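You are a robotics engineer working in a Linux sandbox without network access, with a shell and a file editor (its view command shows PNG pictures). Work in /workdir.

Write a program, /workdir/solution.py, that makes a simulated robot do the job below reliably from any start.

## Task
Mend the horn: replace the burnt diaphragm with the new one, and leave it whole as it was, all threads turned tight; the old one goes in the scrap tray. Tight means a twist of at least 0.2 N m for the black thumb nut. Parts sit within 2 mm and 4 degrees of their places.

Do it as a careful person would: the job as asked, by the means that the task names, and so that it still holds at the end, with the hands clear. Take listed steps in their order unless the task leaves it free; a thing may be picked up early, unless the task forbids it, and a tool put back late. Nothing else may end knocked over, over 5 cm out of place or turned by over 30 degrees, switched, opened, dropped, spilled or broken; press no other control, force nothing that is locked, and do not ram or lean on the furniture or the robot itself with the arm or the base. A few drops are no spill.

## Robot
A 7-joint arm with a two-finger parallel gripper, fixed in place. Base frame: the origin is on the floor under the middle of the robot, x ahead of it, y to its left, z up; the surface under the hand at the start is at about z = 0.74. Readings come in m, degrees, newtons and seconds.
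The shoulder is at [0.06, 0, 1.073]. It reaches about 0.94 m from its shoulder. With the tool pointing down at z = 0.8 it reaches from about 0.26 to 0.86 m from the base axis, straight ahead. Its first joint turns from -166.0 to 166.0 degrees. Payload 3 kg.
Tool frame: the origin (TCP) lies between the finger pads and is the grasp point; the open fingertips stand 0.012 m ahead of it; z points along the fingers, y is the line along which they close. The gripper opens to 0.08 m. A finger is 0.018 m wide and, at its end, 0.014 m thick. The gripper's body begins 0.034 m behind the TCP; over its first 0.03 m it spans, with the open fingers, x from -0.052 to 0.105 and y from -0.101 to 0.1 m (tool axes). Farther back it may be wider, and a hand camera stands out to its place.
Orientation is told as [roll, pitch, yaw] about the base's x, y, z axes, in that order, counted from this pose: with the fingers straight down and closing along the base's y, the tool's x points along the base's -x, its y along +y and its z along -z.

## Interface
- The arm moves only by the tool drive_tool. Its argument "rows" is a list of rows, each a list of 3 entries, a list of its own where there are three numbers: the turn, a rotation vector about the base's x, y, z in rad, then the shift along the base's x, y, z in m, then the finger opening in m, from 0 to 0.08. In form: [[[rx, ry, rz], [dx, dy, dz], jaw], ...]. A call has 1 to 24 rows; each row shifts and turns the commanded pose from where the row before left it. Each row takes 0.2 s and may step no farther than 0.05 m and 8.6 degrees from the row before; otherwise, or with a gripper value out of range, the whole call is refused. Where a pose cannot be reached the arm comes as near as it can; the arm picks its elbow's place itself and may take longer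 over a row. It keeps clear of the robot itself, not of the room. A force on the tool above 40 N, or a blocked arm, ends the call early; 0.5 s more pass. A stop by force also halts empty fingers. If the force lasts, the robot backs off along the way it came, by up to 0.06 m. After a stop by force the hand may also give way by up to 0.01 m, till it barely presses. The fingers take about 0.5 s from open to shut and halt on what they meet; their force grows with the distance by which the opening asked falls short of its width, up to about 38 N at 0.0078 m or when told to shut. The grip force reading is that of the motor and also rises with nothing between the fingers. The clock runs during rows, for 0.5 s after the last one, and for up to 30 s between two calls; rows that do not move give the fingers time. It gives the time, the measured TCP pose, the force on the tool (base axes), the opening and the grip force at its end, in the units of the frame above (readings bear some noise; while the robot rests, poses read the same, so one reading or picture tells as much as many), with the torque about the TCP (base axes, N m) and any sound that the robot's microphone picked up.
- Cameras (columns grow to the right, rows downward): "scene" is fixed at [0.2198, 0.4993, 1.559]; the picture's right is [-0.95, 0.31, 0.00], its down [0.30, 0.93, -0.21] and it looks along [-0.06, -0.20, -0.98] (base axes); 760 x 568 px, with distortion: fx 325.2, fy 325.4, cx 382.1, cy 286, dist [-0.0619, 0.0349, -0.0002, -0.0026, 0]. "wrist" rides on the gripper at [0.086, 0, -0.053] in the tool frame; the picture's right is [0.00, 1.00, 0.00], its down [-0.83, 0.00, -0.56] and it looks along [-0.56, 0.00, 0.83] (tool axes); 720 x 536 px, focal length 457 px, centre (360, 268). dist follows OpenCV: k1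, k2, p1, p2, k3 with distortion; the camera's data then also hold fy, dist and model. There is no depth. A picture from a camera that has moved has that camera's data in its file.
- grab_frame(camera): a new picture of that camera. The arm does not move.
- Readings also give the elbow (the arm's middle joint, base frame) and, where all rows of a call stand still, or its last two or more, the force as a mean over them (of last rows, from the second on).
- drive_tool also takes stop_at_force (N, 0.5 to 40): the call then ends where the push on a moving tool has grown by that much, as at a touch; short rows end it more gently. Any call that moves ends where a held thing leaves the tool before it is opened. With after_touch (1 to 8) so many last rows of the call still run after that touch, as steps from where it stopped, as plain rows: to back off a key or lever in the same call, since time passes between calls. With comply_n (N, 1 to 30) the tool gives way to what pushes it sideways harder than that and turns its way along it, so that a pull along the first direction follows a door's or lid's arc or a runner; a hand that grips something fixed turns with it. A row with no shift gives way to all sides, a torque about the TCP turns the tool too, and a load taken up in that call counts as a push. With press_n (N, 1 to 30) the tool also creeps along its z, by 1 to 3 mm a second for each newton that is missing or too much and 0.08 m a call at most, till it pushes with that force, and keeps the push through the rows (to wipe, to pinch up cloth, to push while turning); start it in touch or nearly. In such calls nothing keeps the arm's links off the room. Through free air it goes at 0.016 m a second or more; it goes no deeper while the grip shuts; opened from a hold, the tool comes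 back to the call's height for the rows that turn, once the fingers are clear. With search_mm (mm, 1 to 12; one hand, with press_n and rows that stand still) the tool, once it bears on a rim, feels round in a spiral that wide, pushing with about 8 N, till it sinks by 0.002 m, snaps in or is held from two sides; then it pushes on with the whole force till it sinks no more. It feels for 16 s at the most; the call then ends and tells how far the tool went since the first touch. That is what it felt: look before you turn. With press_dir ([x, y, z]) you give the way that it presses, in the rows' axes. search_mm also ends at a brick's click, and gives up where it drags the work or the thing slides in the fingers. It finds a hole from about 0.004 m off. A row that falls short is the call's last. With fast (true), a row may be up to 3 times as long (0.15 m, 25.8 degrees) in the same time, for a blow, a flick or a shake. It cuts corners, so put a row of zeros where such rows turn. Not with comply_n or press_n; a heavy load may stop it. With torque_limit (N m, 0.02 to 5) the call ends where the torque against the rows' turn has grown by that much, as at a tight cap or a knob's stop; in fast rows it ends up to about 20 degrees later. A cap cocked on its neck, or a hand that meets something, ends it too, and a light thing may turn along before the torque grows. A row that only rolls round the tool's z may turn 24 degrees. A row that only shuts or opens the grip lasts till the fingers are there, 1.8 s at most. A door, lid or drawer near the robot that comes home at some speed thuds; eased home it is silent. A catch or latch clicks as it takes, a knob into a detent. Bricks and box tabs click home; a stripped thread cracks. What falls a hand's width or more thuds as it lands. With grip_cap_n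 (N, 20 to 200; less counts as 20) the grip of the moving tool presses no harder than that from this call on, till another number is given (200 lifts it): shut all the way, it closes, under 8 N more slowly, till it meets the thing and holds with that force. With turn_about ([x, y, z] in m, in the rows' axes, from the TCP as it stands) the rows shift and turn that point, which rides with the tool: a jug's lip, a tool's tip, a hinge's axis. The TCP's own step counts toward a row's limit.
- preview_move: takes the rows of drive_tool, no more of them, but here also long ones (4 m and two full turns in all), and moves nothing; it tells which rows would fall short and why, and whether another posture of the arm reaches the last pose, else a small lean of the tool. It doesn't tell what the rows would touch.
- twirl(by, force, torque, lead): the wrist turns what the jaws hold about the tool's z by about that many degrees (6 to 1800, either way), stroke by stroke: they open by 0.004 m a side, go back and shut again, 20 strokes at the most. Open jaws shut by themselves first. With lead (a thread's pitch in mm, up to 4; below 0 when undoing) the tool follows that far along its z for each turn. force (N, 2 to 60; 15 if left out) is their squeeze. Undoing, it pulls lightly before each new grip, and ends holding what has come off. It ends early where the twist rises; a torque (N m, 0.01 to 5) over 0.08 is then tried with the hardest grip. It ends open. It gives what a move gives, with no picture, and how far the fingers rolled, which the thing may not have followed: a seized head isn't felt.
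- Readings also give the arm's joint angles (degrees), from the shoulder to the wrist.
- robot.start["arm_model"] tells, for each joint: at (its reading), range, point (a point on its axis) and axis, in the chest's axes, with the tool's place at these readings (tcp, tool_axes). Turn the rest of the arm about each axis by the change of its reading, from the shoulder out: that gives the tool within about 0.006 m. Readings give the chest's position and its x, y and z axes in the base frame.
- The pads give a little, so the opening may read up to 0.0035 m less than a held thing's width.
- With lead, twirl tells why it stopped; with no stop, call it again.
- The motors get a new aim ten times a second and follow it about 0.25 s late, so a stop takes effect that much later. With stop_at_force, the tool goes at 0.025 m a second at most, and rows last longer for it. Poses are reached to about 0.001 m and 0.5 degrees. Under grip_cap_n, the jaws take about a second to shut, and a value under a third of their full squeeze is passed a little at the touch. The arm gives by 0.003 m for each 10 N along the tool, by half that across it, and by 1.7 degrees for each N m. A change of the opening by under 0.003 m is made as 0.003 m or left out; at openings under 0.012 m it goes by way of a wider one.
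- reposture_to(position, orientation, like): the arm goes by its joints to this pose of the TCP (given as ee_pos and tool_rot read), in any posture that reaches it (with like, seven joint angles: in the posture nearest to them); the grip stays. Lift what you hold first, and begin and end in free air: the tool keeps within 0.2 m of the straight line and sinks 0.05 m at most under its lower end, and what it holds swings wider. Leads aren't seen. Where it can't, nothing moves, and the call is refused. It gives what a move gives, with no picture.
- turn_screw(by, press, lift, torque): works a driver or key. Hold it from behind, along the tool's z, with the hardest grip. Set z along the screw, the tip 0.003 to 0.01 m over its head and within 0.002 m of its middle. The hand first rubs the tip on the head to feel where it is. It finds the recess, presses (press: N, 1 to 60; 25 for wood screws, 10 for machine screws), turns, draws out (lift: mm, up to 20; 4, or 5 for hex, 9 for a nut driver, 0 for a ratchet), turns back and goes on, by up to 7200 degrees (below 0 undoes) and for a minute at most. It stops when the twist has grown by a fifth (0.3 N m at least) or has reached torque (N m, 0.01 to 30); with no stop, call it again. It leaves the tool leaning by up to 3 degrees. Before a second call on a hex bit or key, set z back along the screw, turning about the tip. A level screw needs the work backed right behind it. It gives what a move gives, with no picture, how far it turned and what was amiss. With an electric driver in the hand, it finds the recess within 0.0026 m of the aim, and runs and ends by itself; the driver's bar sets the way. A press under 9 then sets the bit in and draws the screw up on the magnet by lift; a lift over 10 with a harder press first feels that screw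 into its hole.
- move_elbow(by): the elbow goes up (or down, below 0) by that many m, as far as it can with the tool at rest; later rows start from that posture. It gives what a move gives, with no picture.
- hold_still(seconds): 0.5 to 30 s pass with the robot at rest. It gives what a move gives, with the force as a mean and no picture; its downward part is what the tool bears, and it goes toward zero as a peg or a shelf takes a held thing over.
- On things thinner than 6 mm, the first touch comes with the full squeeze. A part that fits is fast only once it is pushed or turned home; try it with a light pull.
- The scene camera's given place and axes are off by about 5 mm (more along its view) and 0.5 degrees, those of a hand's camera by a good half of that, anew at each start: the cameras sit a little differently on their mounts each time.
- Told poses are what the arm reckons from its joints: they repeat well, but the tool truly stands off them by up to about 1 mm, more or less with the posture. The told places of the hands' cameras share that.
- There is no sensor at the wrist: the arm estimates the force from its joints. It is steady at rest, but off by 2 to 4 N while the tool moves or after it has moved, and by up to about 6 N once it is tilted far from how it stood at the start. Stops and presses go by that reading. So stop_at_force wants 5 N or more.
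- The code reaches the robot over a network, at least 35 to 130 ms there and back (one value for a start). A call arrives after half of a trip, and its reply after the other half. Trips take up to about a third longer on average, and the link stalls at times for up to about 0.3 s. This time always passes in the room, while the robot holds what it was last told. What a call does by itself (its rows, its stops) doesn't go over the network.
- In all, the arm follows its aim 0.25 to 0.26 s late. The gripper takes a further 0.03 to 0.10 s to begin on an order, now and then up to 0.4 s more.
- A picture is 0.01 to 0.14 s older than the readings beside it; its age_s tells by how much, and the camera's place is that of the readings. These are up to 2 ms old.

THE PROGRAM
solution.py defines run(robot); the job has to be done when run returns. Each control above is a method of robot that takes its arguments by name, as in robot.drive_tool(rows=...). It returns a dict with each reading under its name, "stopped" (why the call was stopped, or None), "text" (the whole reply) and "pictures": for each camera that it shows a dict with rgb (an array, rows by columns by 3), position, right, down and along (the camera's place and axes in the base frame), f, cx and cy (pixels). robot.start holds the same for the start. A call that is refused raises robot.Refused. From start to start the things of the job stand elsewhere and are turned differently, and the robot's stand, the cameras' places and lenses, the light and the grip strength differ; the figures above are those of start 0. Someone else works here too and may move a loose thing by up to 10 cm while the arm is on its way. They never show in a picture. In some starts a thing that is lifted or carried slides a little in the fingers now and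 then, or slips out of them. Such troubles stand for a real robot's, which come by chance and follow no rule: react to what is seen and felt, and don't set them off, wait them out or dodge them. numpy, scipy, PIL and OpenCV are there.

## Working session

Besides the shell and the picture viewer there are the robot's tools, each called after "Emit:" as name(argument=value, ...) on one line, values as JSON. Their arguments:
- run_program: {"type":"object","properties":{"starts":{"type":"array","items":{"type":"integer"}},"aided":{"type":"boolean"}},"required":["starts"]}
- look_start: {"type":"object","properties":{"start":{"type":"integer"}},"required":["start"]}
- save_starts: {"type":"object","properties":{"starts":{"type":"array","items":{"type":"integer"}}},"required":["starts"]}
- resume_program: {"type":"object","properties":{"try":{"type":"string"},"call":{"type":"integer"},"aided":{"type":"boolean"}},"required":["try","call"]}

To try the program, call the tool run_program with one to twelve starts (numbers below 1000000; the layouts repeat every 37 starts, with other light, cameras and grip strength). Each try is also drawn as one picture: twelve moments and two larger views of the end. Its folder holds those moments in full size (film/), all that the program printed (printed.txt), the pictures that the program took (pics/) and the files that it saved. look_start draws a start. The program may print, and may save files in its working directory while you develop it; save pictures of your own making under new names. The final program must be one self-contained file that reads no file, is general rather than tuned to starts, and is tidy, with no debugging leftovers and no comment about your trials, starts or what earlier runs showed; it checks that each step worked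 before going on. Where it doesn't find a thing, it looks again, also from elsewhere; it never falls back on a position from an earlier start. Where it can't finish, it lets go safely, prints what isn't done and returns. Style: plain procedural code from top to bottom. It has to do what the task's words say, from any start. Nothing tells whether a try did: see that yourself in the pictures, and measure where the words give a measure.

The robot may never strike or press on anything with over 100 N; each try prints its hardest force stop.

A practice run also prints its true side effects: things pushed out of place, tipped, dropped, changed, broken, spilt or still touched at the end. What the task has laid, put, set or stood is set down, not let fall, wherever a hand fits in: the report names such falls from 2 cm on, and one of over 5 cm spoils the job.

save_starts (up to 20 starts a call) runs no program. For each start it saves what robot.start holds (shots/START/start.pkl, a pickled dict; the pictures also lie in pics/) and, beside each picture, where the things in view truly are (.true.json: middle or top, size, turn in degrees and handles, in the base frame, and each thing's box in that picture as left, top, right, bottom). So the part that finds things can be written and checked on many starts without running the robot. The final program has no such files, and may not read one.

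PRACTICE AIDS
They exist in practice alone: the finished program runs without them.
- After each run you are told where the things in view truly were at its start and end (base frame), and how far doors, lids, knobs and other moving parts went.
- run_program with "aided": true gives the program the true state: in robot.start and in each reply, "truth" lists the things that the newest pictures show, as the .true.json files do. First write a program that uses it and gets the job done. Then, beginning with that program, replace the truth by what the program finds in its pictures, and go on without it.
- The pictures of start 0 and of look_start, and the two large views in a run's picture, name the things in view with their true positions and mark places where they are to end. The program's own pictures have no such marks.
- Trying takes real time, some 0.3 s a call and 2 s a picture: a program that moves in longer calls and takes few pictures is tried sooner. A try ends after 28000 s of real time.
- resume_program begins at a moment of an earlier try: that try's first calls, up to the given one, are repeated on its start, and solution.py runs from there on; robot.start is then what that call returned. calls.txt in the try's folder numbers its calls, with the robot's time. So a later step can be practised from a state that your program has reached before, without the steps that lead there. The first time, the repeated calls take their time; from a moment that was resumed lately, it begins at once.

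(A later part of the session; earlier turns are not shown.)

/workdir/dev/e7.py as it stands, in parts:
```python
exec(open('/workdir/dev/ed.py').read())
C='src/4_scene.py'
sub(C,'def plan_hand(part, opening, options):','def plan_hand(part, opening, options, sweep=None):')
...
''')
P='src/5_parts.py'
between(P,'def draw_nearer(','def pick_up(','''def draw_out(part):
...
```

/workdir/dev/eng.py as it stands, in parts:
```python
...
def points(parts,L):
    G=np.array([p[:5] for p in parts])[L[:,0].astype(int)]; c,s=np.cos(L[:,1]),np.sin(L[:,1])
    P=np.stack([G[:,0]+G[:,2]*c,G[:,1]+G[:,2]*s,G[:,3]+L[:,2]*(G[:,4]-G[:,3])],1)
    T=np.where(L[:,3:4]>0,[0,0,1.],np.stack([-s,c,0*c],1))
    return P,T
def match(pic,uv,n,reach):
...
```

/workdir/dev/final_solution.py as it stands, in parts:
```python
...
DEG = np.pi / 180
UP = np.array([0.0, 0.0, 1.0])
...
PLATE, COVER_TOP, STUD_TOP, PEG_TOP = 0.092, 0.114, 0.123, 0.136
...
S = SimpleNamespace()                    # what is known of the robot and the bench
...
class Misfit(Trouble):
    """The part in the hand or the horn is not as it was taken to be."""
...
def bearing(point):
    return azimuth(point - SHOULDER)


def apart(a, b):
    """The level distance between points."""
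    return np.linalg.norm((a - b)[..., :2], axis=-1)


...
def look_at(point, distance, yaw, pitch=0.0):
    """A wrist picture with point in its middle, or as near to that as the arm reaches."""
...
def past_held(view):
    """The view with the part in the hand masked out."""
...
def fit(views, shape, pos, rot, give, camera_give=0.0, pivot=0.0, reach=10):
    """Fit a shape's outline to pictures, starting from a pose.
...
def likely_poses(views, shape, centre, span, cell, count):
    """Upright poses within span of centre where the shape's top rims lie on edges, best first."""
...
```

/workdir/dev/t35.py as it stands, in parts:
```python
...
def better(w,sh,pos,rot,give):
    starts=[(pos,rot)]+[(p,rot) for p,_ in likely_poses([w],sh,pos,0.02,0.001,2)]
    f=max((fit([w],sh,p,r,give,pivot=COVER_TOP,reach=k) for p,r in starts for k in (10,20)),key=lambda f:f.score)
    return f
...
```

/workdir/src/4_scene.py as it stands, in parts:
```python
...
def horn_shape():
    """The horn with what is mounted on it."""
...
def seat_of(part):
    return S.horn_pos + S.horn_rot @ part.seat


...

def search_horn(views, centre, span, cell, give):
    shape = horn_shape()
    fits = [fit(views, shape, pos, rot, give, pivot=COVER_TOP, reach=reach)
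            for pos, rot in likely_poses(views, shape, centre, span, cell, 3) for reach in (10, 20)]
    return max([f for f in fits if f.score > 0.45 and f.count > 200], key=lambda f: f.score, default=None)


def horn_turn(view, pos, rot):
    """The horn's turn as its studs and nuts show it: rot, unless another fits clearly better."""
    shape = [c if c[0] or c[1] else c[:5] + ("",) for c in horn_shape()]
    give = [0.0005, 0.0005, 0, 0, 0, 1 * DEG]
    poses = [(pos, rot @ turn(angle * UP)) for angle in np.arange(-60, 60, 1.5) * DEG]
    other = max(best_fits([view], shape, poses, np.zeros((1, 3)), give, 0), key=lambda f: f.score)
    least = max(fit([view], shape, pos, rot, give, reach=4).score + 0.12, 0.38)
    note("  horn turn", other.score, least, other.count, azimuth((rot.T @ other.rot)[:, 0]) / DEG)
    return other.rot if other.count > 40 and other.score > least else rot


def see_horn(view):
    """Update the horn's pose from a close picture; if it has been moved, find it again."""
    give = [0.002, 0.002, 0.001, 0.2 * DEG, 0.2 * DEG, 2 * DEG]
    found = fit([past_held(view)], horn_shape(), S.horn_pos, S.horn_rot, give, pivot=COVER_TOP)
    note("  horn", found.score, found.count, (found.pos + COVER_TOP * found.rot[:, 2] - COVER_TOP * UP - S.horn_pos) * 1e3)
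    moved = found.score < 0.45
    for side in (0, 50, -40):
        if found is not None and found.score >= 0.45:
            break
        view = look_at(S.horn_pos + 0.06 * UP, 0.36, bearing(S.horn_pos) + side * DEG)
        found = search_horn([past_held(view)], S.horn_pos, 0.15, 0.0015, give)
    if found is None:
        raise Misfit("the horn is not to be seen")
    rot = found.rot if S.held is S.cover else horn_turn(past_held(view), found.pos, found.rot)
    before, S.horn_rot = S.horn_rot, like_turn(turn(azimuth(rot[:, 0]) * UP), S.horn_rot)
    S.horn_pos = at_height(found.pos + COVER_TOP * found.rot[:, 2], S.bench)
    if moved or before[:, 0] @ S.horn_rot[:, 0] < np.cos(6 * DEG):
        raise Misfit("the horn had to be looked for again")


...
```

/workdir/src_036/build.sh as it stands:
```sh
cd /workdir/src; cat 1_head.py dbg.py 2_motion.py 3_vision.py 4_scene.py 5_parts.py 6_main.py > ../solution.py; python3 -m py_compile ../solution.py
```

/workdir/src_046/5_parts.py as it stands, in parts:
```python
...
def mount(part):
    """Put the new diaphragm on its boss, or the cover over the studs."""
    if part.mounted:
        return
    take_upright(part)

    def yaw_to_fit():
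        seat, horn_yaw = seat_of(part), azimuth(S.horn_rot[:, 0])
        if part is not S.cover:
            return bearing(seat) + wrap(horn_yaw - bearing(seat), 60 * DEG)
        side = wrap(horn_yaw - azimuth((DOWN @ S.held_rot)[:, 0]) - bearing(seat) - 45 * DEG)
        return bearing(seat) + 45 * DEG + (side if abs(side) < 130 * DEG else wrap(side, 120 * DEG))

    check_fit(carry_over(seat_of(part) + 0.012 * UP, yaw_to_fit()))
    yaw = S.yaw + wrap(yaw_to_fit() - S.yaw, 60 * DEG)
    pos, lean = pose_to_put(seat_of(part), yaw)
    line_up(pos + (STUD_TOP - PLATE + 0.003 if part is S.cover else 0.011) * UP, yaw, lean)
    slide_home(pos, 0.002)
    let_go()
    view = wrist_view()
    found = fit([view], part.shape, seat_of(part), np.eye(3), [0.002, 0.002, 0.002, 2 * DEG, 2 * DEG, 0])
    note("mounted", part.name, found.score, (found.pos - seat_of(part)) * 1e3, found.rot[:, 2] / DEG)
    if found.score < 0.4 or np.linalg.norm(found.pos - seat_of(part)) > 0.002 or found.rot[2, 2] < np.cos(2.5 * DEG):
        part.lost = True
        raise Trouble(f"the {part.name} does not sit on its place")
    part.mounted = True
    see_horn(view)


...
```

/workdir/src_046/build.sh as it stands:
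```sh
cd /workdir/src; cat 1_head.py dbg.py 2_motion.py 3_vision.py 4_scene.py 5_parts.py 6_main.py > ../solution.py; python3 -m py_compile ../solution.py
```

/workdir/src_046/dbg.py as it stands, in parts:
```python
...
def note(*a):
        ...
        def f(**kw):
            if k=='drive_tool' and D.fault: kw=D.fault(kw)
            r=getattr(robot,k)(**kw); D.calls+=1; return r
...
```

```bash
cd /workdir; grep -h -E "^  horn [0-9]" runs/0[234]*/log.txt | awk '{print $3}' | sort -n | head -5 | tr '\n' ' '; echo; sed -i 's/key=lambda f:f.score)/key=lambda f:f.score*(f.count>120)); f.score*=f.count>120/; s/J\[::2\]/J[1::2]/' dev/t35.py; python3 dev/t35.py
```

```text
148 153 156 157 158 
0 0 0.0007 71 [0.21 0.38 0.57 0.75 0.8  0.81]
0 0.0007 0.0015 7 [0.37 0.38 0.42 0.58 0.58 0.58]
0 0.0015 0.003 2 [0.3  0.3  0.32 0.34 0.35 0.35]
0 0.003 0.006 7 [0.14 0.15 0.23 0.27 0.28 0.29]
0 0.006 1 576 [0.04 0.06 0.11 0.17 0.26 0.38]
1 0 0.0007 1 [0.94 0.94 0.94 0.94 0.94 0.94]
1 0.006 1 29 [0.05 0.06 0.16 0.26 0.32 0.33]
2 0 0.0007 231 [0.29 0.5  0.72 0.81 0.93 0.96]
```

```bash
cd /workdir; python3 - <<'E'
s=open('src/4_scene.py').read()
a=s[s.index('def search_horn('):s.index('def horn_turn(')]
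b='''def fit_horn(views, poses, give, least, points):
    """The horn's best fit from these poses, or None if none has the least score on so many points."""
    fits = [fit(views, horn_shape(), pos, rot, give, pivot=COVER_TOP, reach=reach)
            for pos, rot in poses for reach in (10, 20)]
    return max([f for f in fits if f.score > least and f.count > points], key=lambda f: f.score, default=None)


def search_horn(views, centre, span, cell, give):
    return fit_horn(views, likely_poses(views, horn_shape(), centre, span, cell, 3), give, 0.45, 200)


'''
s=s.replace(a,b)
a=s[s.index('    found = fit([past_held(view)], horn_shape(), S.horn_pos'):s.index('    if found is None:\n        raise Misfit("the horn is not')]
b='''    views = [past_held(view)]
    places = [S.horn_pos] + [pos for pos, _ in likely_poses(views, horn_shape(), S.horn_pos, 0.02, 0.001, 2)]
    found = fit_horn(views, [(pos, S.horn_rot) for pos in places], give, 0.35, 120)
    note("  horn", *((found.score, found.count, (found.pos + COVER_TOP * found.rot[:, 2] - COVER_TOP * UP - S.horn_pos) * 1e3) if found else (0.0, 0)))
    moved = found is None
    for side in (0, 50, -40):
        if found is None:
            views = [past_held(look_at(S.horn_pos + 0.06 * UP, 0.36, bearing(S.horn_pos) + side * DEG))]
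            found = search_horn(views, S.horn_pos, 0.15, 0.0015, give)
'''
s=s.replace(a,b).replace('horn_turn(past_held(view), found.pos, found.rot)','horn_turn(views[0], found.pos, found.rot)')
open('src/4_scene.py','w').write(s)
E
sed -n '/^def see_horn/,/^def overview/p' src/4_scene.py; echo; grep -n "" runs/046_start253/calls.txt | wc -l; cat dev/pl.py; grep -h -E "nut height" runs/032_start216/log.txt | head -20 | cut -c1-60
```

```text
def see_horn(view):
    """Update the horn's pose from a close picture; if it has been moved, find it again."""
    give = [0.002, 0.002, 0.001, 0.2 * DEG, 0.2 * DEG, 2 * DEG]
    views = [past_held(view)]
    places = [S.horn_pos] + [pos for pos, _ in likely_poses(views, horn_shape(), S.horn_pos, 0.02, 0.001, 2)]
    found = fit_horn(views, [(pos, S.horn_rot) for pos in places], give, 0.35, 120)
    note("  horn", *((found.score, found.count, (found.pos + COVER_TOP * found.rot[:, 2] - COVER_TOP * UP - S.horn_pos) * 1e3) if found else (0.0, 0)))
    moved = found is None
    for side in (0, 50, -40):
        if found is None:
            views = [past_held(look_at(S.horn_pos + 0.06 * UP, 0.36, bearing(S.horn_pos) + side * DEG))]
            found = search_horn(views, S.horn_pos, 0.15, 0.0015, give)
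    if found is None:
        raise Misfit("the horn is not to be seen")
    rot = found.rot if S.held is S.cover else horn_turn(views[0], found.pos, found.rot)
    before, S.horn_rot = S.horn_rot, like_turn(turn(azimuth(rot[:, 0]) * UP), S.horn_rot)
    S.horn_pos = at_height(found.pos + COVER_TOP * found.rot[:, 2], S.bench)
    if moved or before[:, 0] @ S.horn_rot[:, 0] < np.cos(6 * DEG):
        raise Misfit("the horn had to be looked for again")


def overview(angle, out=0.52):

816
import sys,glob,json,numpy as np
d='/workdir/runs/'+sys.argv[1]+'/'; a,b=int(sys.argv[2]),int(sys.argv[3])
C=[l.split() for l in open(d+'calls.txt') if l[0].isdigit()]
F=sorted(glob.glob(d+'pics/*wrist.json'),key=lambda f:int(f.split('/')[-1].split('_')[0]))[1:]
k=0;out=[]
for c in C:
    s=c[0]+':'+c[1]+(' '+c[3] if c[3] not in('drive_tool','grab_frame') else '')
    if c[3]=='grab_frame':
        p=json.load(open(F[k])); k+=1
        A=np.array([[0,1,0],[-0.8263,0,-0.5633],[-0.5633,0,0.8263]]).T; ax=np.array([p['right'],p['down'],p['along']]).T@A.T
        s+=' PIC %s tcp%s\n'%(F[k-1].split('/')[-1][:-11],np.round(np.array(p['position'])-ax@[0.086,0,-0.054],3).tolist())
    if a<=int(c[0])<=b: out.append(s)
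print(' '.join(out))
  nut height 0.7603 [-0.0656, -0.0226, 0.3539]
  nut height 0.7543 [0.0424, 0.0161, 0.6295]
  nut height 0.7826 [-0.1079, -0.0424, 0.3933]
  nut height 0.6703 [0.095, -0.544, 1.4656]
  nut height 0.6994 [0.1284, -0.6583, 0.6182]
  nut height 0.6814 [-0.021, 0.0245, 0.0906]
  nut height 0.7505 [-0.1187, 0.0245, -0.4475]
  nut height 0.6864 [0.0342, -0.3492, 1.2771]
  nut height 0.7102 [0.0421, -0.2448, 0.445]
  nut height 0.6454 [-0.1455, -0.1348, -0.3744]
  nut height 0.7298 [0.1836, -0.1062, -0.2254]
  nut height 0.3279 [-0.0401, 0.1302, 0.7899]
  nut height 0.639 [0.0499, -0.0197, 0.8195]
  nut height 0.6709 [-0.062, -0.051, 0.0417]
  nut height 0.7765 [0.009, -0.0582, -0.1715]
```

```bash
cd /workdir; cat > dev/audit3.py <<'E'
import glob,re,numpy as np,collections,sys
R=collections.defaultdict(list)
for f in sorted(sum([glob.glob('/workdir/runs/%s_*/log.txt'%k) for k in sys.argv[1:]],[])):
    L=open(f).read().split('\n'); tag=f[14:17]+'/'+f[23:26]; step=''; tight=False; best=None
    for l in L:
        if l.startswith('=='): step=l
        m=re.match(r'mounted (cover|new diaphragm) ([\d.]+) (\[.*?\]) (\[.*?\])',l)
        if m:
            R['off '+m.group(1)].append((-np.linalg.norm(eval(m.group(3))),tag)); R['tilt '+m.group(1)].append((-np.hypot(*eval(m.group(4))[:2]),tag))
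        if l.startswith('  tighten'): tight=True
        m=re.match(r'  nut height ([\d.]+) (\[.*?\])',l)
        if m and tight: R['final height'].append((-eval(m.group(2))[2],tag)); tight=False
        m=re.match(r'  lying (.*?) 3 \[.*?\] ([\d.]+)',l)
        if m and float(m.group(2))>0.4: R['inspect '+m.group(1)].append((float(m.group(2)),tag))
        m=re.match(r'  lying burnt diaphragm 1 \[.*?\] ([\d.]+)',l)
        if m and 'still' in step: best=max(best or 0,float(m.group(1)))
        m=re.match(r'  tray \[.*?\] (\[.*?\])',l)
        if m and ('still' in step or 'scrap' in step): R['tray'].append((-1e3*np.abs(np.sort(eval(m.group(1)))[::-1]-[0.13,0.11]).max(),tag))
        m=re.match(r'  held (.*?) [\d.]+ \d+ (\[.*?\]) (\[.*?\])',l)
        if m and ('tighten' in step or 'seat' in step or 'put the' in step): R['depth '+m.group(1)].append((-eval(m.group(2))[2],tag))
        m=re.match(r'  first touch (\[.*?\])',l)
        if m: R['first '+re.sub(r' [\d.e+]+','',step)].append((eval(m.group(1))[2],tag))
        m=re.match(r'searched (\[.*?\])',l)
        if m: R['searched '+re.sub(r' [\d.e+]+','',step)].append((-eval(m.group(1))[2],tag))
    if best: R['in tray'].append((best,tag))
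for k,v in R.items():
    v.sort(); print(k,len(v),'med %.2f'%v[len(v)//2][0],' '.join('%.2f(%s)'%a for a in v[:6]))
E
python3 dev/audit3.py 028 031 032 033 037 043 047
```

```text
inspect new diaphragm 66 med 0.92 0.76(033/222) 0.85(031/204) 0.85(033/222) 0.88(033/222) 0.88(047/301) 0.88(037/230)
inspect thumb nut 30 med 0.81 0.68(033/223) 0.70(033/221) 0.74(033/220) 0.74(033/220) 0.76(028/176) 0.76(028/203)
tray 102 med -4.00 -6.80(032/217) -6.80(032/217) -6.80(032/217) -6.00(028/201) -6.00(028/201) -6.00(028/201)
depth new diaphragm 91 med -15.84 -19.24(028/176) -19.23(028/201) -19.11(028/201) -18.33(031/205) -18.16(031/204) -17.67(031/206)
first == seat the new diaphragm 33 med -0.14 -0.59(043/242) -0.42(031/209) -0.33(032/218) -0.32(033/222) -0.28(028/202) -0.28(031/210)
off new diaphragm 33 med -1.01 -1.45(043/242) -1.43(031/211) -1.41(032/214) -1.34(032/217) -1.34(032/212) -1.31(033/222)
tilt new diaphragm 33 med -0.31 -0.61(037/227) -0.60(028/176) -0.55(033/222) -0.50(032/212) -0.48(031/205) -0.46(031/209)
depth cover 49 med -37.16 -48.54(031/208) -48.39(031/208) -43.05(028/202) -43.02(028/202) -43.02(028/202) -42.88(028/202)
first == put the cover back 35 med 0.29 -0.25(032/217) -0.13(043/242) -0.08(037/229) -0.07(037/234) 0.04(043/238) 0.09(032/216)
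off cover 33 med -0.77 -1.17(043/240) -1.12(032/212) -1.10(037/227) -1.09(033/220) -1.07(031/210) -1.05(032/216)
tilt cover 33 med -0.17 -0.46(031/209) -0.42(031/205) -0.35(032/206) -0.33(032/217) -0.30(043/240) -0.30(032/212)
depth thumb nut 118 med -15.05 -21.06(028/201) -21.04(028/201) -21.03(028/203) -20.76(028/203) -20.55(028/203) -20.44(028/203)
first == tighten nut 99 med 0.12 -0.72(043/241) -0.39(037/229) -0.36(031/209) -0.34(043/238) -0.33(028/201) -0.33(033/221)
final height 99 med 0.12 -1.11(031/207) -1.04(033/220) -0.83(033/220) -0.72(043/241) -0.68(033/220) -0.62(033/221)
in tray 33 med 0.94 0.90(032/214) 0.91(031/205) 0.91(033/222) 0.91(031/209) 0.91(037/227) 0.91(043/239)
inspect cover 13 med 0.86 0.83(033/222) 0.83(043/241) 0.84(028/202) 0.84(028/202) 0.85(028/202) 0.85(028/202)
searched == put the cover back 10 med -0.16 -2.94(037/230) -2.58(028/203) -0.33(037/227) -0.24(031/210) -0.19(033/220) -0.16(031/204)
searched == tighten nut 7 med 0.15 -0.83(032/215) -0.09(043/238) -0.03(028/202) 0.15(031/208) 0.35(043/239) 0.37(031/210)
inspect burnt diaphragm 5 med 0.88 0.73(033/222) 0.87(033/222) 0.88(033/222) 0.88(033/222) 0.95(033/222)
```

```bash
cd /workdir; for f in runs/03[1237]_*/log.txt runs/043_*/log.txt; do awk -v t=${f:5:12} '/^== seat/{on=1} /^== put the/{on=0} on&&/  held new/{gsub(/[\[\],]/,"");s=s" "$8} on&&/TROUBLE/{s=s" T"} on&&/first touch/{gsub(/[\[\],]/,"");s=s" ft"$5} on&&/^mounted/{gsub(/[\[\],]/,"");s=s" off "$5" "$6" "$7} END{if(s)print t,s}' $f; done | cut -c1-130
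```

```text
031_start204  18.1638 14.0705 ft-0.168 off 0.6491 0.4687 -0.776
031_start205  18.3306 13.8045 ft0.2896 off 0.4992 0.1759 -0.8623
031_start206  17.674 16.3689 16.5017 16.19 T 15.8807 15.7249 16.2376 16.1195 T 16.2434 16.1775 16.7348 16.3017 T 16.008 15.8385 16
031_start207  16.806 13.3543 ft0.0406 off 0.0076 0.3195 -0.8716
031_start208  15.2436 13.4825 ft0.0121 off 0.0371 0.7178 -0.6504
031_start209  14.3646 ft-0.4227 off 0.1914 0.4599 -1.0656
031_start210  14.205 ft-0.2808 off 0.1583 0.7346 -0.5063
031_start211  14.0247 ft-0.0279 off 0.4305 0.4005 -1.3049
032_start206  14.2651 ft-0.1688 off 0.5777 -0.1654 -0.7753
032_start212  14.1418 ft-0.145 off 0.3165 0.8687 -0.9716
032_start213  17.2421 13.7828 ft-0.0829 off 0.2534 0.4909 -0.5711
032_start214  17.0517 13.5591 ft0.2401 off 0.0605 0.8019 -1.1609
032_start215  13.075 ft0.1221 off 0.7881 0.0209 -0.3119
032_start216  16.791 12.9125 ft-0.1152 off 0.1164 0.3485 -0.9963
032_start217  T 16.4344 ft-0.1373 off 0.2972 0.1186 -1.3044
032_start218  13.6295 ft-0.3321 off 0.3967 -0.4249 -0.4333
033_start220  T T 2.1338 4.1612 T 13.7279 ft-0.2269 off -0.1079 0.3977 -0.7653
033_start221  13.6265 ft0.0718 off 0.201 -0.0888 -0.5148
033_start222  T T 4.6052 6.4943 13.8084 ft-0.3187 off 0.7381 0.5702 -0.9215
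033_start223  T T 15.5828 13.9276 ft-0.1265 off 0.283 -0.467 -0.5796
037_start227  17.3119 14.3693 ft-0.1761 off 0.3145 0.7727 -0.9594
037_start229  13.7521 ft-0.1501 off 0.0679 -0.0318 -0.5967
037_start230  16.006 14.1697 ft0.0298 off 0.5697 0.3676 -0.9324
037_start234  14.4538 ft-0.2206 off 0.0566 0.7186 -0.9499
043_start237  17.5176 14.1705 ft0.0247 off 0.4632 0.4512 -0.6304
043_start238  13.2679 ft-0.2733 off 0.4895 0.6787 -0.9898
043_start239  13.6596 ft-0.1662 off 0.2655 0.0635 -0.9721
043_start240  13.9764 ft-0.1787 off 0.7252 -0.2719 -0.883
043_start241  14.0738 ft-0.0778 off 0.475 0.3608 -0.9536
043_start242  13.8865 ft-0.5889 off 0.205 0.6271 -1.2857
```

```bash
cd /workdir; python3 - <<'E'
s=open('src/5_parts.py').read()
a='''    if found.score < 0.4 or np.linalg.norm(found.pos - seat_of(part)) > 0.002 or found.rot[2, 2] < np.cos(2.5 * DEG):
'''
b='''    off = max(apart(found.pos, seat_of(part)), found.pos[2] - seat_of(part)[2])
    if found.score < 0.4 or off > 0.002 or found.rot[2, 2] < np.cos(2.5 * DEG):
'''
assert a in s
open('src/5_parts.py','w').write(s.replace(a,b))
E
sh src/build.sh
```

```text
(no output)
```

Emit:
run_program(starts=[392,309,310,311,312,313,314,315,316,317,319,320])

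```text
start 392: the program ran to its end; ended at 1575 s after 655 calls; force stops 0; side effects: none; picture: runs/048_start392/film.png
truly, at the start (base frame, m): horn driver middle [0.546, 0.592, 0.801], turned -21.0 degrees; diaphragm middle [0.737, 0.517, 0.749], turned -8.0 degrees; driver cover middle [0.546, 0.591, 0.854], turned -21.0 degrees; black thumb nut middle [0.562, 0.635, 0.862], turned -21.0 degrees; black thumb nut middle [0.5, 0.584, 0.862], turned -21.0 degrees; black thumb nut middle [0.575, 0.556, 0.862], turned -21.0 degrees; scrap tray top [0.28, 0.65, 0.744], turned 0.0 degrees; blue lead middle [0.0, 0.514, 0.743]; blue plug middle [0.024, 0.638, 0.747], turned 0.0 degrees; test speaker middle [0.0, 0.785, 0.786], turned 0.0 degrees; scrap tray middle [0.28, 0.65, 0.752], turned 0.0 degrees
truly, at the end (base frame, m): horn driver middle [0.547, 0.591, 0.801], turned -22.0 degrees; driver cover middle [0.547, 0.592, 0.854], turned -22.0 degrees; black thumb nut middle [0.564, 0.634, 0.862], turned -37.0 degrees; black thumb nut middle [0.501, 0.584, 0.862], turned 111.0 degrees; black thumb nut middle [0.575, 0.555, 0.862], turned 46.0 degrees; burnt diaphragm middle [0.281, 0.652, 0.753], turned -150.0 degrees; scrap tray top [0.28, 0.65, 0.744], turned 0.0 degrees; scrap tray middle [0.28, 0.65, 0.752], turned 0.0 degrees; blue plug middle [0.024, 0.638, 0.747], turned 0.0 degrees; blue lead middle [0.0, 0.514, 0.743]; test speaker middle [0.0, 0.785, 0.786], turned 0.0 degrees
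The horn is mended.

start 309: the program ran to its end; ended at 1217 s after 633 calls; force stops 0; side effects: none; picture: runs/048_start309/film.png
truly, at the start (base frame, m): horn driver middle [0.486, 0.496, 0.801], turned 31.0 degrees; diaphragm middle [0.695, 0.526, 0.749], turned 41.0 degrees; driver cover middle [0.486, 0.496, 0.854], turned 31.0 degrees; black thumb nut middle [0.462, 0.535, 0.862], turned 31.0 degrees; black thumb nut middle [0.463, 0.455, 0.862], turned 31.0 degrees; black thumb nut middle [0.532, 0.496, 0.862], turned 31.0 degrees; scrap tray top [0.28, 0.65, 0.744], turned 0.0 degrees; blue lead middle [0.0, 0.514, 0.743]; blue plug middle [-0.024, 0.639, 0.747], turned 0.0 degrees; blue plug middle [0.024, 0.638, 0.747], turned 0.0 degrees
truly, at the end (base frame, m): horn driver middle [0.487, 0.496, 0.801], turned 31.0 degrees; driver cover middle [0.488, 0.496, 0.854], turned 31.0 degrees; black thumb nut middle [0.464, 0.535, 0.862], turned 171.0 degrees; black thumb nut middle [0.464, 0.456, 0.862], turned 170.0 degrees; black thumb nut middle [0.533, 0.496, 0.862], turned 167.0 degrees; burnt diaphragm middle [0.281, 0.652, 0.753], turned 162.0 degrees; scrap tray top [0.28, 0.65, 0.744], turned 0.0 degrees; scrap tray middle [0.28, 0.65, 0.752], turned 0.0 degrees; blue plug middle [0.024, 0.638, 0.747], turned 0.0 degrees; blue lead middle [0.0, 0.514, 0.743]; blue plug middle [-0.024, 0.639, 0.747], turned 0.0 degrees; test speaker middle [0.0, 0.785, 0.786], turned 0.0 degrees
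The horn is mended.

start 310: the program ran to its end; ended at 1417 s after 651 calls; force stops 0; side effects: none; picture: runs/048_start310/film.png
truly, at the start (base frame, m): horn driver middle [0.482, 0.513, 0.801], turned -16.0 degrees; diaphragm middle [0.425, 0.715, 0.749], turned -161.0 degrees; driver cover middle [0.482, 0.513, 0.854], turned -16.0 degrees; black thumb nut middle [0.494, 0.557, 0.862], turned -16.0 degrees; black thumb nut middle [0.437, 0.502, 0.862], turned -16.0 degrees; black thumb nut middle [0.514, 0.48, 0.862], turned -16.0 degrees; scrap tray top [0.28, 0.65, 0.744], turned 0.0 degrees; blue lead middle [0.0, 0.514, 0.743]; blue plug middle [0.024, 0.638, 0.747], turned 0.0 degrees; blue plug middle [-0.024, 0.638, 0.747], turned 0.0 degrees; yellow plug middle [-0.107, 0.638, 0.747], turned 0.0 degrees; test speaker middle [0.0, 0.785, 0.786], turned 0.0 degrees; scrap tray middle [0.28, 0.65, 0.752], turned 0.0 degrees
truly, at the end (base frame, m): horn driver middle [0.48, 0.513, 0.801], turned -17.0 degrees; driver cover middle [0.48, 0.514, 0.854], turned -16.0 degrees; black thumb nut middle [0.493, 0.558, 0.862], turned -11.0 degrees; black thumb nut middle [0.435, 0.503, 0.862], turned -49.0 degrees; black thumb nut middle [0.512, 0.48, 0.862], turned 136.0 degrees; burnt diaphragm middle [0.28, 0.651, 0.753], turned -15.0 degrees; scrap tray top [0.28, 0.65, 0.744], turned 0.0 degrees; scrap tray middle [0.28, 0.65, 0.752], turned 0.0 degrees; blue plug middle [0.024, 0.638, 0.747], turned 0.0 degrees; blue lead middle [0.0, 0.514, 0.743]; blue plug middle [-0.024, 0.638, 0.747], turned 0.0 degrees; test speaker middle [0.0, 0.785, 0.786], turned 0.0 degrees; horn driver leaflet middle [0.372, 0.912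, 0.873], turned -4.0 degrees
The horn is mended.

start 311: the program ran to its end; ended at 1181 s after 612 calls; force stops 0; side effects: hd nut1 on the floor; picture: runs/048_start311/film.png
truly, at the start (base frame, m): horn driver middle [0.59, 0.536, 0.801], turned -1.0 degrees; diaphragm middle [0.753, 0.473, 0.749], turned 18.0 degrees; driver cover middle [0.59, 0.536, 0.854], turned -1.0 degrees; black thumb nut middle [0.591, 0.582, 0.862], turned -1.0 degrees; black thumb nut middle [0.549, 0.514, 0.862], turned -1.0 degrees; black thumb nut middle [0.629, 0.512, 0.862], turned -1.0 degrees; scrap tray top [0.38, 0.55, 0.744], turned 0.0 degrees
truly, at the end (base frame, m): horn driver middle [0.589, 0.536, 0.801], turned -1.0 degrees; diaphragm middle [0.753, 0.473, 0.749], turned 18.0 degrees; driver cover middle [0.589, 0.536, 0.854], turned -1.0 degrees; black thumb nut middle [0.562, 0.341, 0.748], turned 0.0 degrees; black thumb nut middle [0.628, 0.512, 0.862], turned -1.0 degrees; scrap tray top [0.38, 0.55, 0.744], turned 0.0 degrees; blue plug middle [0.124, 0.538, 0.747], turned 0.0 degrees; blue lead middle [0.1, 0.414, 0.743]; blue plug middle [0.076, 0.538, 0.747], turned 0.0 degrees; scrap tray middle [0.38, 0.55, 0.752], turned 0.0 degrees; test speaker middle [0.1, 0.685, 0.786], turned 0.0 degrees
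Setback: the thumb nut slipped out of the fingers.
Setback: the thumb nut slipped out of the fingers.
Setback: the thumb nut was not found.
Setback: the thumb nut was not found.
Setback: the thumb nut was not found.
Setback: it found no way there; nothing moved.
Setback: it found no way there; nothing moved.
Setback: it found no way there; nothing moved.
Setback: it found no way there; nothing moved.
Setback: it found no way there; nothing moved.
Not done: undo nut 2; undo nut 3; lift the cover off; scrap the burnt diaphragm; seat the new diaphragm; put the cover back; tighten nut 1; tighten nut 2; tighten nut 3; see that the burnt diaphragm is still in the tray.
Setback: it found no way there; nothing moved.
Setback: it found no way there; nothing moved.
Setback: it found no way there; nothing moved.
Setback: it found no way there; nothing moved.
Setback: it found no way there; nothing moved.
Setback: it found no way there; nothing moved.
Setback: it found no way there; nothing moved.
Setback: it found no way there; nothing moved.
Setback: it found no way there; nothing moved.
The hand could not be taken clear.

start 312: the program ran to its end; ended at 1242 s after 618 calls; force stops 0; side effects: none; picture: runs/048_start312/film.png
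truly, at the start (base frame, m): horn driver middle [0.469, 0.507, 0.801], turned 6.0 degrees; diaphragm middle [0.314, 0.323, 0.749], turned -169.0 degrees; driver cover middle [0.469, 0.507, 0.854], turned 6.0 degrees; black thumb nut middle [0.464, 0.553, 0.862], turned 6.0 degrees; black thumb nut middle [0.432, 0.48, 0.862], turned 6.0 degrees; black thumb nut middle [0.511, 0.488, 0.862], turned 6.0 degrees; scrap tray top [0.23, 0.5, 0.744], turned 0.0 degrees; blue lead middle [-0.05, 0.364, 0.743]; blue plug middle [-0.026, 0.489, 0.747], turned 0.0 degrees; scrap tray middle [0.23, 0.5, 0.752], turned 0.0 degrees; blue plug middle [-0.074, 0.489, 0.747], turned 0.0 degrees; test speaker middle [-0.05, 0.635, 0.786], turned 0.0 degrees; yellow plug middle [-0.156, 0.489, 0.747], turned 0.0 degrees
truly, at the end (base frame, m): horn driver middle [0.467, 0.51, 0.801], turned 6.0 degrees; driver cover middle [0.468, 0.509, 0.854], turned 6.0 degrees; black thumb nut middle [0.462, 0.555, 0.862], turned 173.0 degrees; black thumb nut middle [0.43, 0.482, 0.862], turned -128.0 degrees; black thumb nut middle [0.509, 0.491, 0.862], turned -99.0 degrees; burnt diaphragm middle [0.231, 0.501, 0.753], turned 26.0 degrees; scrap tray top [0.23, 0.5, 0.744], turned 0.0 degrees; scrap tray middle [0.23, 0.5, 0.752], turned 0.0 degrees; blue plug middle [-0.026, 0.489, 0.747], turned 0.0 degrees; blue lead middle [-0.05, 0.364, 0.743]; blue plug middle [-0.074, 0.489, 0.747], turned 0.0 degrees; horn driver leaflet middle [0.314, 0.754, 0.873], turned 0.0 degrees; test speaker middle [-0.05, 0.635, 0.786], turned 0.0 degrees
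Setback: the arm fell short: None.
The horn is mended.

start 313: the program ran to its end; ended at 1407 s after 633 calls; force stops 0; side effects: none; picture: runs/048_start313/film.png
truly, at the start (base frame, m): horn driver middle [0.5, 0.477, 0.801], turned -10.0 degrees; diaphragm middle [0.483, 0.299, 0.749], turned -37.0 degrees; driver cover middle [0.5, 0.477, 0.854], turned -10.0 degrees; black thumb nut middle [0.508, 0.523, 0.862], turned -10.0 degrees; black thumb nut middle [0.456, 0.461, 0.862], turned -10.0 degrees; black thumb nut middle [0.535, 0.448, 0.862], turned -10.0 degrees; scrap tray top [0.23, 0.5, 0.744], turned 0.0 degrees; scrap tray middle [0.23, 0.5, 0.752], turned 0.0 degrees
truly, at the end (base frame, m): horn driver middle [0.5, 0.476, 0.801], turned -11.0 degrees; driver cover middle [0.5, 0.475, 0.854], turned -11.0 degrees; black thumb nut middle [0.509, 0.521, 0.862], turned -161.0 degrees; black thumb nut middle [0.456, 0.46, 0.862], turned 169.0 degrees; black thumb nut middle [0.535, 0.445, 0.862], turned 140.0 degrees; burnt diaphragm middle [0.23, 0.5, 0.753], turned 24.0 degrees; scrap tray top [0.23, 0.5, 0.744], turned 0.0 degrees; scrap tray middle [0.23, 0.5, 0.752], turned 0.0 degrees; blue plug middle [-0.026, 0.489, 0.747], turned 0.0 degrees; blue lead middle [-0.05, 0.364, 0.743]; blue plug middle [-0.074, 0.489, 0.747], turned 0.0 degrees; horn driver leaflet middle [0.3, 0.76, 0.873], turned -2.0 degrees; test speaker middle [-0.05, 0.635, 0.786], turned 0.0 degrees
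The horn is mended.

start 314: the program ran to its end; ended at 1384 s after 636 calls; force stops 1, the hardest at 40 N; side effects: none; picture: runs/048_start314/film.png
truly, at the start (base frame, m): horn driver middle [0.486, 0.398, 0.801], turned 16.0 degrees; diaphragm middle [0.678, 0.348, 0.749], turned 49.0 degrees; driver cover middle [0.486, 0.398, 0.854], turned 16.0 degrees; black thumb nut middle [0.473, 0.442, 0.862], turned 16.0 degrees; black thumb nut middle [0.454, 0.365, 0.862], turned 16.0 degrees; black thumb nut middle [0.531, 0.387, 0.862], turned 16.0 degrees; scrap tray top [0.23, 0.55, 0.744], turned 0.0 degrees; blue plug middle [-0.026, 0.538, 0.747], turned 0.0 degrees; scrap tray middle [0.23, 0.55, 0.752], turned 0.0 degrees
truly, at the end (base frame, m): horn driver middle [0.488, 0.396, 0.801], turned 15.0 degrees; driver cover middle [0.488, 0.396, 0.854], turned 15.0 degrees; black thumb nut middle [0.476, 0.44, 0.862], turned 126.0 degrees; black thumb nut middle [0.455, 0.363, 0.862], turned 161.0 degrees; black thumb nut middle [0.532, 0.384, 0.862], turned 158.0 degrees; burnt diaphragm middle [0.23, 0.551, 0.753], turned 156.0 degrees; scrap tray top [0.23, 0.55, 0.744], turned 0.0 degrees; scrap tray middle [0.23, 0.55, 0.752], turned 0.0 degrees; blue plug middle [-0.026, 0.538, 0.747], turned 0.0 degrees; blue lead middle [-0.05, 0.414, 0.743]; test speaker middle [-0.05, 0.685, 0.786], turned 0.0 degrees
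The horn is mended.

start 315: the program ran to its end; ended at 1324 s after 632 calls; force stops 0; side effects: none; picture: runs/048_start315/film.png
truly, at the start (base frame, m): horn driver middle [0.401, 0.59, 0.801], turned -16.0 degrees; diaphragm middle [0.493, 0.4, 0.749], turned -112.0 degrees; driver cover middle [0.401, 0.59, 0.854], turned -16.0 degrees; black thumb nut middle [0.414, 0.634, 0.862], turned -16.0 degrees; black thumb nut middle [0.357, 0.579, 0.862], turned -16.0 degrees; black thumb nut middle [0.433, 0.557, 0.862], turned -16.0 degrees; scrap tray top [0.18, 0.6, 0.744], turned 0.0 degrees
truly, at the end (base frame, m): horn driver middle [0.4, 0.59, 0.801], turned -17.0 degrees; driver cover middle [0.399, 0.591, 0.854], turned -16.0 degrees; black thumb nut middle [0.413, 0.634, 0.862], turned 133.0 degrees; black thumb nut middle [0.355, 0.58, 0.862], turned 162.0 degrees; black thumb nut middle [0.431, 0.557, 0.862], turned -115.0 degrees; burnt diaphragm middle [0.18, 0.601, 0.753], turned -17.0 degrees; scrap tray top [0.18, 0.6, 0.744], turned 0.0 degrees; scrap tray middle [0.18, 0.6, 0.752], turned 0.0 degrees; blue plug middle [-0.076, 0.588, 0.747], turned 0.0 degrees; blue lead middle [-0.1, 0.464, 0.743]; blue plug middle [-0.124, 0.588, 0.747], turned 0.0 degrees; horn driver leaflet middle [0.287, 0.866, 0.873], turned 11.0 degrees; test speaker middle [-0.1, 0.735, 0.786], turned 0.0 degrees
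The horn is mended.

start 316: the program ran to its end; ended at 1301 s after 620 calls; force stops 0; side effects: none; picture: runs/048_start316/film.png
truly, at the start (base frame, m): horn driver middle [0.557, 0.575, 0.801], turned 22.0 degrees; diaphragm middle [0.556, 0.396, 0.749], turned 42.0 degrees; driver cover middle [0.557, 0.575, 0.854], turned 22.0 degrees; black thumb nut middle [0.54, 0.617, 0.862], turned 22.0 degrees; black thumb nut middle [0.529, 0.538, 0.862], turned 22.0 degrees; black thumb nut middle [0.603, 0.568, 0.862], turned 22.0 degrees; scrap tray top [0.33, 0.6, 0.744], turned 0.0 degrees; blue lead middle [0.05, 0.464, 0.743]; blue plug middle [0.074, 0.588, 0.747], turned 0.0 degrees; scrap tray middle [0.33, 0.6, 0.752], turned 0.0 degrees; blue plug middle [0.026, 0.588, 0.747], turned 0.0 degrees
truly, at the end (base frame, m): horn driver middle [0.557, 0.575, 0.801], turned 22.0 degrees; driver cover middle [0.558, 0.575, 0.854], turned 22.0 degrees; black thumb nut middle [0.54, 0.617, 0.862], turned 173.0 degrees; black thumb nut middle [0.529, 0.538, 0.862], turned -161.0 degrees; black thumb nut middle [0.603, 0.569, 0.862], turned -104.0 degrees; burnt diaphragm middle [0.33, 0.602, 0.753], turned 158.0 degrees; scrap tray top [0.33, 0.6, 0.744], turned 0.0 degrees; scrap tray middle [0.33, 0.6, 0.752], turned 0.0 degrees; blue plug middle [0.074, 0.588, 0.747], turned 0.0 degrees; horn driver leaflet middle [0.448, 0.807, 0.873], turned 0.0 degrees; blue lead middle [0.05, 0.464, 0.743]; blue plug middle [0.026, 0.588, 0.747], turned 0.0 degrees; test speaker middle [0.05, 0.735, 0.786], turned 0.0 degrees
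The horn is mended.

start 317: the program ran to its end; ended at 1354 s after 661 calls; force stops 0; side effects: none; picture: runs/048_start317/film.png
truly, at the start (base frame, m): horn driver middle [0.436, 0.336, 0.801], turned 4.0 degrees; diaphragm middle [0.537, 0.494, 0.749], turned 136.0 degrees; driver cover middle [0.436, 0.336, 0.854], turned 4.0 degrees; black thumb nut middle [0.433, 0.382, 0.862], turned 4.0 degrees; black thumb nut middle [0.398, 0.311, 0.862], turned 4.0 degrees; black thumb nut middle [0.477, 0.316, 0.862], turned 4.0 degrees; scrap tray top [0.23, 0.5, 0.744], turned 0.0 degrees
truly, at the end (base frame, m): horn driver middle [0.435, 0.338, 0.801], turned 3.0 degrees; driver cover middle [0.435, 0.338, 0.854], turned 3.0 degrees; black thumb nut middle [0.433, 0.384, 0.862], turned 154.0 degrees; black thumb nut middle [0.397, 0.313, 0.862], turned -165.0 degrees; black thumb nut middle [0.476, 0.317, 0.862], turned 145.0 degrees; burnt diaphragm middle [0.23, 0.502, 0.753], turned -17.0 degrees; scrap tray top [0.23, 0.5, 0.744], turned 0.0 degrees; scrap tray middle [0.23, 0.5, 0.752], turned 0.0 degrees; blue plug middle [-0.026, 0.488, 0.747], turned 0.0 degrees; blue lead middle [-0.05, 0.364, 0.743]; blue plug middle [-0.074, 0.488, 0.747], turned 0.0 degrees; test speaker middle [-0.05, 0.635, 0.786], turned 0.0 degrees
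Setback: the thumb nut slipped out of the fingers.
Setback: the cover slipped out of the fingers.
The horn is mended.

start 319: the program ran to its end; ended at 1720 s after 747 calls; force stops 0; side effects: none; picture: runs/048_start319/film.png
truly, at the start (base frame, m): horn driver middle [0.496, 0.588, 0.801], turned -34.0 degrees; diaphragm middle [0.72, 0.504, 0.749], turned 0.0 degrees; driver cover middle [0.496, 0.588, 0.854], turned -34.0 degrees; black thumb nut middle [0.521, 0.627, 0.862], turned -34.0 degrees; black thumb nut middle [0.45, 0.592, 0.862], turned -34.0 degrees; black thumb nut middle [0.516, 0.547, 0.862], turned -34.0 degrees; scrap tray top [0.28, 0.65, 0.744], turned 0.0 degrees
truly, at the end (base frame, m): horn driver middle [0.494, 0.586, 0.801], turned -36.0 degrees; driver cover middle [0.493, 0.586, 0.854], turned -36.0 degrees; black thumb nut middle [0.52, 0.623, 0.862], turned 112.0 degrees; black thumb nut middle [0.448, 0.591, 0.862], turned 144.0 degrees; burnt diaphragm middle [0.28, 0.651, 0.753], turned 170.0 degrees; scrap tray top [0.28, 0.65, 0.744], turned 0.0 degrees; scrap tray middle [0.28, 0.65, 0.752], turned 0.0 degrees; blue plug middle [0.024, 0.638, 0.747], turned 0.0 degrees; blue lead middle [0.0, 0.514, 0.743]; blue plug middle [-0.024, 0.638, 0.747], turned 0.0 degrees; horn driver leaflet middle [0.457, 0.864, 0.873], turned 1.0 degrees; test speaker middle [0.0, 0.785, 0.786], turned 0.0 degrees
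The horn is mended.

start 320: the program ran to its end; ended at 1377 s after 695 calls; force stops 0; side effects: none; picture: runs/048_start320/film.png
truly, at the start (base frame, m): horn driver middle [0.44, 0.627, 0.801], turned 40.0 degrees; diaphragm middle [0.679, 0.505, 0.749], turned 46.0 degrees; driver cover middle [0.441, 0.627, 0.854], turned 40.0 degrees; black thumb nut middle [0.411, 0.662, 0.862], turned 40.0 degrees; black thumb nut middle [0.425, 0.584, 0.862], turned 40.0 degrees; black thumb nut middle [0.486, 0.635, 0.862], turned 40.0 degrees; scrap tray top [0.23, 0.65, 0.744], turned 0.0 degrees
truly, at the end (base frame, m): horn driver middle [0.44, 0.627, 0.801], turned 39.0 degrees; driver cover middle [0.44, 0.627, 0.854], turned 39.0 degrees; black thumb nut middle [0.411, 0.662, 0.862], turned 164.0 degrees; black thumb nut middle [0.424, 0.584, 0.862], turned -95.0 degrees; black thumb nut middle [0.485, 0.634, 0.862], turned -166.0 degrees; burnt diaphragm middle [0.23, 0.652, 0.753], turned 26.0 degrees; scrap tray top [0.23, 0.65, 0.744], turned 0.0 degrees; scrap tray middle [0.23, 0.65, 0.752], turned 0.0 degrees; blue plug middle [-0.026, 0.638, 0.747], turned 0.0 degrees; blue lead middle [-0.05, 0.514, 0.743]; test speaker middle [-0.05, 0.785, 0.786], turned 0.0 degrees
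The horn is mended.
```

```bash
cd /workdir; L=runs/048_start311/log.txt; awk '/^== undo nut 2/{on=1} on' $L | grep -v -E "lying .* 1 |pull|drive (2|3|1|21|10) " | sed -n '6,62p' | cut -c1-175
```

```text
  horn 0.713 649 [-0.3761, 0.1502, 0.4911]
  horn turn 0.7105 0.8305 269 0.0008336
  nut height 0.7361 [0.0277, -0.0201, 0.5179]
   drive 5 {'stop_at_force': 9} t216.8 p[0.5486, 0.5139, 0.8698] r[0.4, 0.0, 1.2] F[-0.6, 0.1, 0.9] T[0.02, -0.19, -0.04] w0.0400 g0 J[46, 41, 0, 87, 0, 50, 44]  
off after 13
   drive 5 {'stop_at_force': 15} t328.5 p[0.5487, 0.5135, 0.8909] r[0.0, 0.0, -178.9] F[-0.2, 0.0, -0.8] T[-0.06, -0.14, -0.16] w0.0250 g42 J[21, 44, 32, 86, -26, 56, -120]  
 set down thumb nut [0.3415, 0.4278, 0.74] 20 0 0 -4.559
   drive 11 {} t333.0 p[0.3972, 0.4582, 0.9253] r[0.1, -0.1, 106.8] F[0.2, 0.7, 0.1] T[-0.06, 0.04, -0.08] w0.0250 g42 J[25, 16, 28, 122, -11, 43, -45]  
   elbow t334.0 p[0.3973, 0.4582, 0.9252] r[0.1, -0.1, 106.7] F[0.0, 0.4, 0.0] T[-0.04, -0.02, -0.08] w0.0250 g42 J[26, 16, 28, 122, -11, 43, -45]  
   drive 6 {} t335.7 p[0.3531, 0.4353, 0.9246] r[0.0, 0.0, 83.6] F[0.7, -0.5, -0.3] T[0.04, -0.05, -0.18] w0.0000 g32 J[28, 9, 27, 131, -6, 40, -22] stopped in row 4: the held
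 TROUBLE the thumb nut slipped out of the fingers
   elbow t337.6 p[0.3531, 0.4353, 0.9247] r[-0.1, -0.1, 83.6] F[0.3, -1.0, 0.3] T[0.11, -0.07, -0.18] w0.0000 g32 J[28, 9, 27, 131, -6, 40, -22]  
   drive 5 {} t339.4 p[0.3032, 0.3617, 1.0366] r[0.3, 10.1, 56.1] F[-0.2, 0.3, -0.1] T[-0.21, -0.1, -0.04] w0.0000 g32 J[27, -12, 27, 134, 6, 66, -5]  
    PIC 18 held None
   drive 12 {} t343.9 p[0.4176, 0.3729, 1.0371] r[0.0, 9.9, 136.1] F[-2.2, 0.2, 1.2] T[-0.23, -0.36, 0.0] w0.0000 g32 J[27, -3, 21, 127, -10, 56, -81]  
    PIC 19 held None
   drive 14 {} t348.7 p[0.4253, 0.3707, 1.1295] r[-0.4, 8.2, 45.2] F[-0.3, 0.1, -0.4] T[-0.13, -0.12, -0.09] w0.0000 g32 J[24, -1, 20, 110, 0, 79, 0]  
    PIC 20 held None
   drive 6 {} t352.3 p[0.2596, 0.48, 1.1298] r[0.1, 7.7, 67.3] F[-1.0, -0.8, -0.1] T[0.12, -0.16, -0.1] w0.0000 g32 J[35, -2, 31, 111, 1, 79, -1]  
    PIC 21 held None
   drive 11 {} t356.7 p[0.5379, 0.2054, 1.1302] r[0.2, 8.1, 23.4] F[-0.3, 0.9, -0.5] T[-0.06, -0.05, -0.13] w0.0000 g32 J[13, -1, 9, 110, 0, 79, 0]  
    PIC 22 held None
   drive 17 {} t362.9 p[0.0658, 0.5208, 1.1307] r[0.0, 8.2, 89.7] F[-0.4, -0.3, -0.4] T[-0.08, -0.13, 0.01] w0.0000 g32 J[45, -2, 43, 110, 1, 79, -1]  
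    PIC 23 held None
    PIC 24 held None
   drive 11 {} t372.7 p[0.8022, 0.2474, 0.9434] r[-0.3, 0.1, -56.8] F[0.2, 0.1, 0.3] T[-0.11, -0.13, -0.06] w0.0000 g32 J[19, 54, -1, 53, 1, 72, 74]  
    PIC 25 held None
   drive 12 {} t375.9 p[0.8154, 0.1595, 0.944] r[0.1, 0.0, 22.9] F[0.0, 0.4, 1.3] T[-0.23, -0.06, -0.11] w0.0000 g32 J[6, 50, 9, 60, -8, 69, -7]  
    PIC 26 held None
   drive 12 {} t379.1 p[0.8403, 0.1014, 0.9436] r[0.1, 0.0, 102.9] F[0.3, 1.6, -0.3] T[-0.33, -0.01, -0.07] w0.0000 g33 J[-2, 57, 20, 50, -17, 74, -89]  
    PIC 27 held None
  lying thumb nut 3 [0.891, 0.1918, 0.74] 0.4429 [0.898, 0.2049, 0.7647] [-0.853, -0.046, -0.5199]
   drive 19 {} t386.1 p[0.3265, 0.2707, 1.1307] r[0.0, 7.8, 45.5] F[0.6, 0.7, 0.1] T[-0.17, 0.04, -0.2] w0.0000 g32 J[9, -31, 29, 135, 13, 81, -13]  
    PIC 28 held None
   drive 5 {} t389.4 p[0.2069, 0.3504, 1.1302] r[-0.2, 8.2, 67.3] F[0.7, 0.7, 0.8] T[-0.12, -0.06, -0.17] w0.0000 g32 J[22, -34, 37, 134, 18, 82, -17]  
    PIC 29 held None
   drive 9 {} t393.1 p[0.4092, 0.1508, 1.1304] r[0.1, 8.1, 23.0] F[-0.7, 1.1, 0.6] T[-0.17, -0.2, -0.13] w0.0000 g33 J[-1, -28, 20, 135, 9, 80, -8]  
    PIC 30 held None
   drive 12 {} t398.6 p[0.0636, 0.3798, 1.1302] r[-0.2, 7.9, 89.8] F[-0.3, -0.6, -0.2] T[0.05, -0.22, -0.07] w0.0000 g32 J[35, -39, 43, 134, 23, 85, -23]  
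    PIC 31 held None
   drive 11 {} t402.3 p[0.1995, 0.3485, 1.0144] r[-3.0, 0.6, 16.6] F[-0.7, -0.3, -0.4] T[-0.09, -0.16, -0.06] w0.0000 g32 J[12, -41, 53, 150, 34, 64, 24]  
   elbow t403.9 p[0.1996, 0.3484, 1.0142] r[-3.0, 0.6, 16.7] F[0.6, -0.7, 0.2] T[-0.06, -0.09, -0.13] w0.0000 g32 J[44, -26, 23, 152, 10, 55, 42]  
   drive 7 {} t405.9 p[0.2716, 0.3075, 0.9444] r[0.1, 0.2, -26.7] F[-0.8, 0.1, 0.2] T[-0.07, -0.24, -0.26] w0.0000 g32 J[31, -19, 26, 159, 13, 39, 72]  
    PIC 32 held None
   drive 12 {} t409.1 p[0.3101, 0.2152, 0.944] r[0.4, -0.2, 53.5] F[-0.8, 0.0, -0.1] T[-0.05, -0.07, -0.06] w0.0000 g32 J[38, -26, 2, 166, 2, 39, -14]  
    PIC 33 held None
   drive 12 {} t412.2 p[0.402, 0.2096, 0.944] r[-0.1, -0.1, 133.3] F[0.2, 0.4, -0.3] T[-0.18, -0.02, -0.04] w0.0000 g32 J[47, -13, -16, 154, -5, 38, -97]  
    PIC 34 held None
  lying thumb nut 3 [0.3454, 0.2698, 0.74] 0.4389 [0.3512, 0.2638, 0.7607] [-0.0015, -0.9049, -0.4257]
   drive 11 {} t417.8 p[0.4364, 0.0988, 1.0475] r[3.7, 2.4, 60.1] F[-0.4, 0.9, 0.7] T[-0.26, -0.16, -0.15] w0.0000 g32 J[30, -24, -14, 145, -5, 62, -40]  
   drive 9 {} t420.2 p[0.4405, 0.0093, 1.1296] r[0.0, 8.1, 1.4] F[-0.3, 1.5, 0.0] T[-0.18, -0.09, -0.18] w0.0000 g32 J[14, -27, -11, 135, -4, 79, 4]  
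    PIC 35 held None
   drive 11 {} t424.6 p[0.5223, 0.2898, 0.9432] r[-0.2, 0.0, -46.0] F[-0.3, 0.1, 0.0] T[-0.07, -0.16, -0.11] w0.0000 g32 J[24, 9, 7, 126, -1, 44, 79]  
    PIC 36 held None
   drive 12 {} t427.8 p[0.5112, 0.1831, 0.9447] r[0.2, 0.2, 33.8] F[-0.3, 1.2, -0.8] T[-0.2, -0.11, -0.05] w0.0000 g32 J[14, 0, 7, 138, 0, 41, -11]  
    PIC 37 held None
   drive 12 {} t430.9 p[0.6144, 0.1535, 0.9438] r[0.1, -0.2, 113.9] F[-0.5, 0.6, 0.5] T[-0.25, -0.23, -0.06] w0.0000 g33 J[6, 14, 9, 120, -2, 45, -96]  
```

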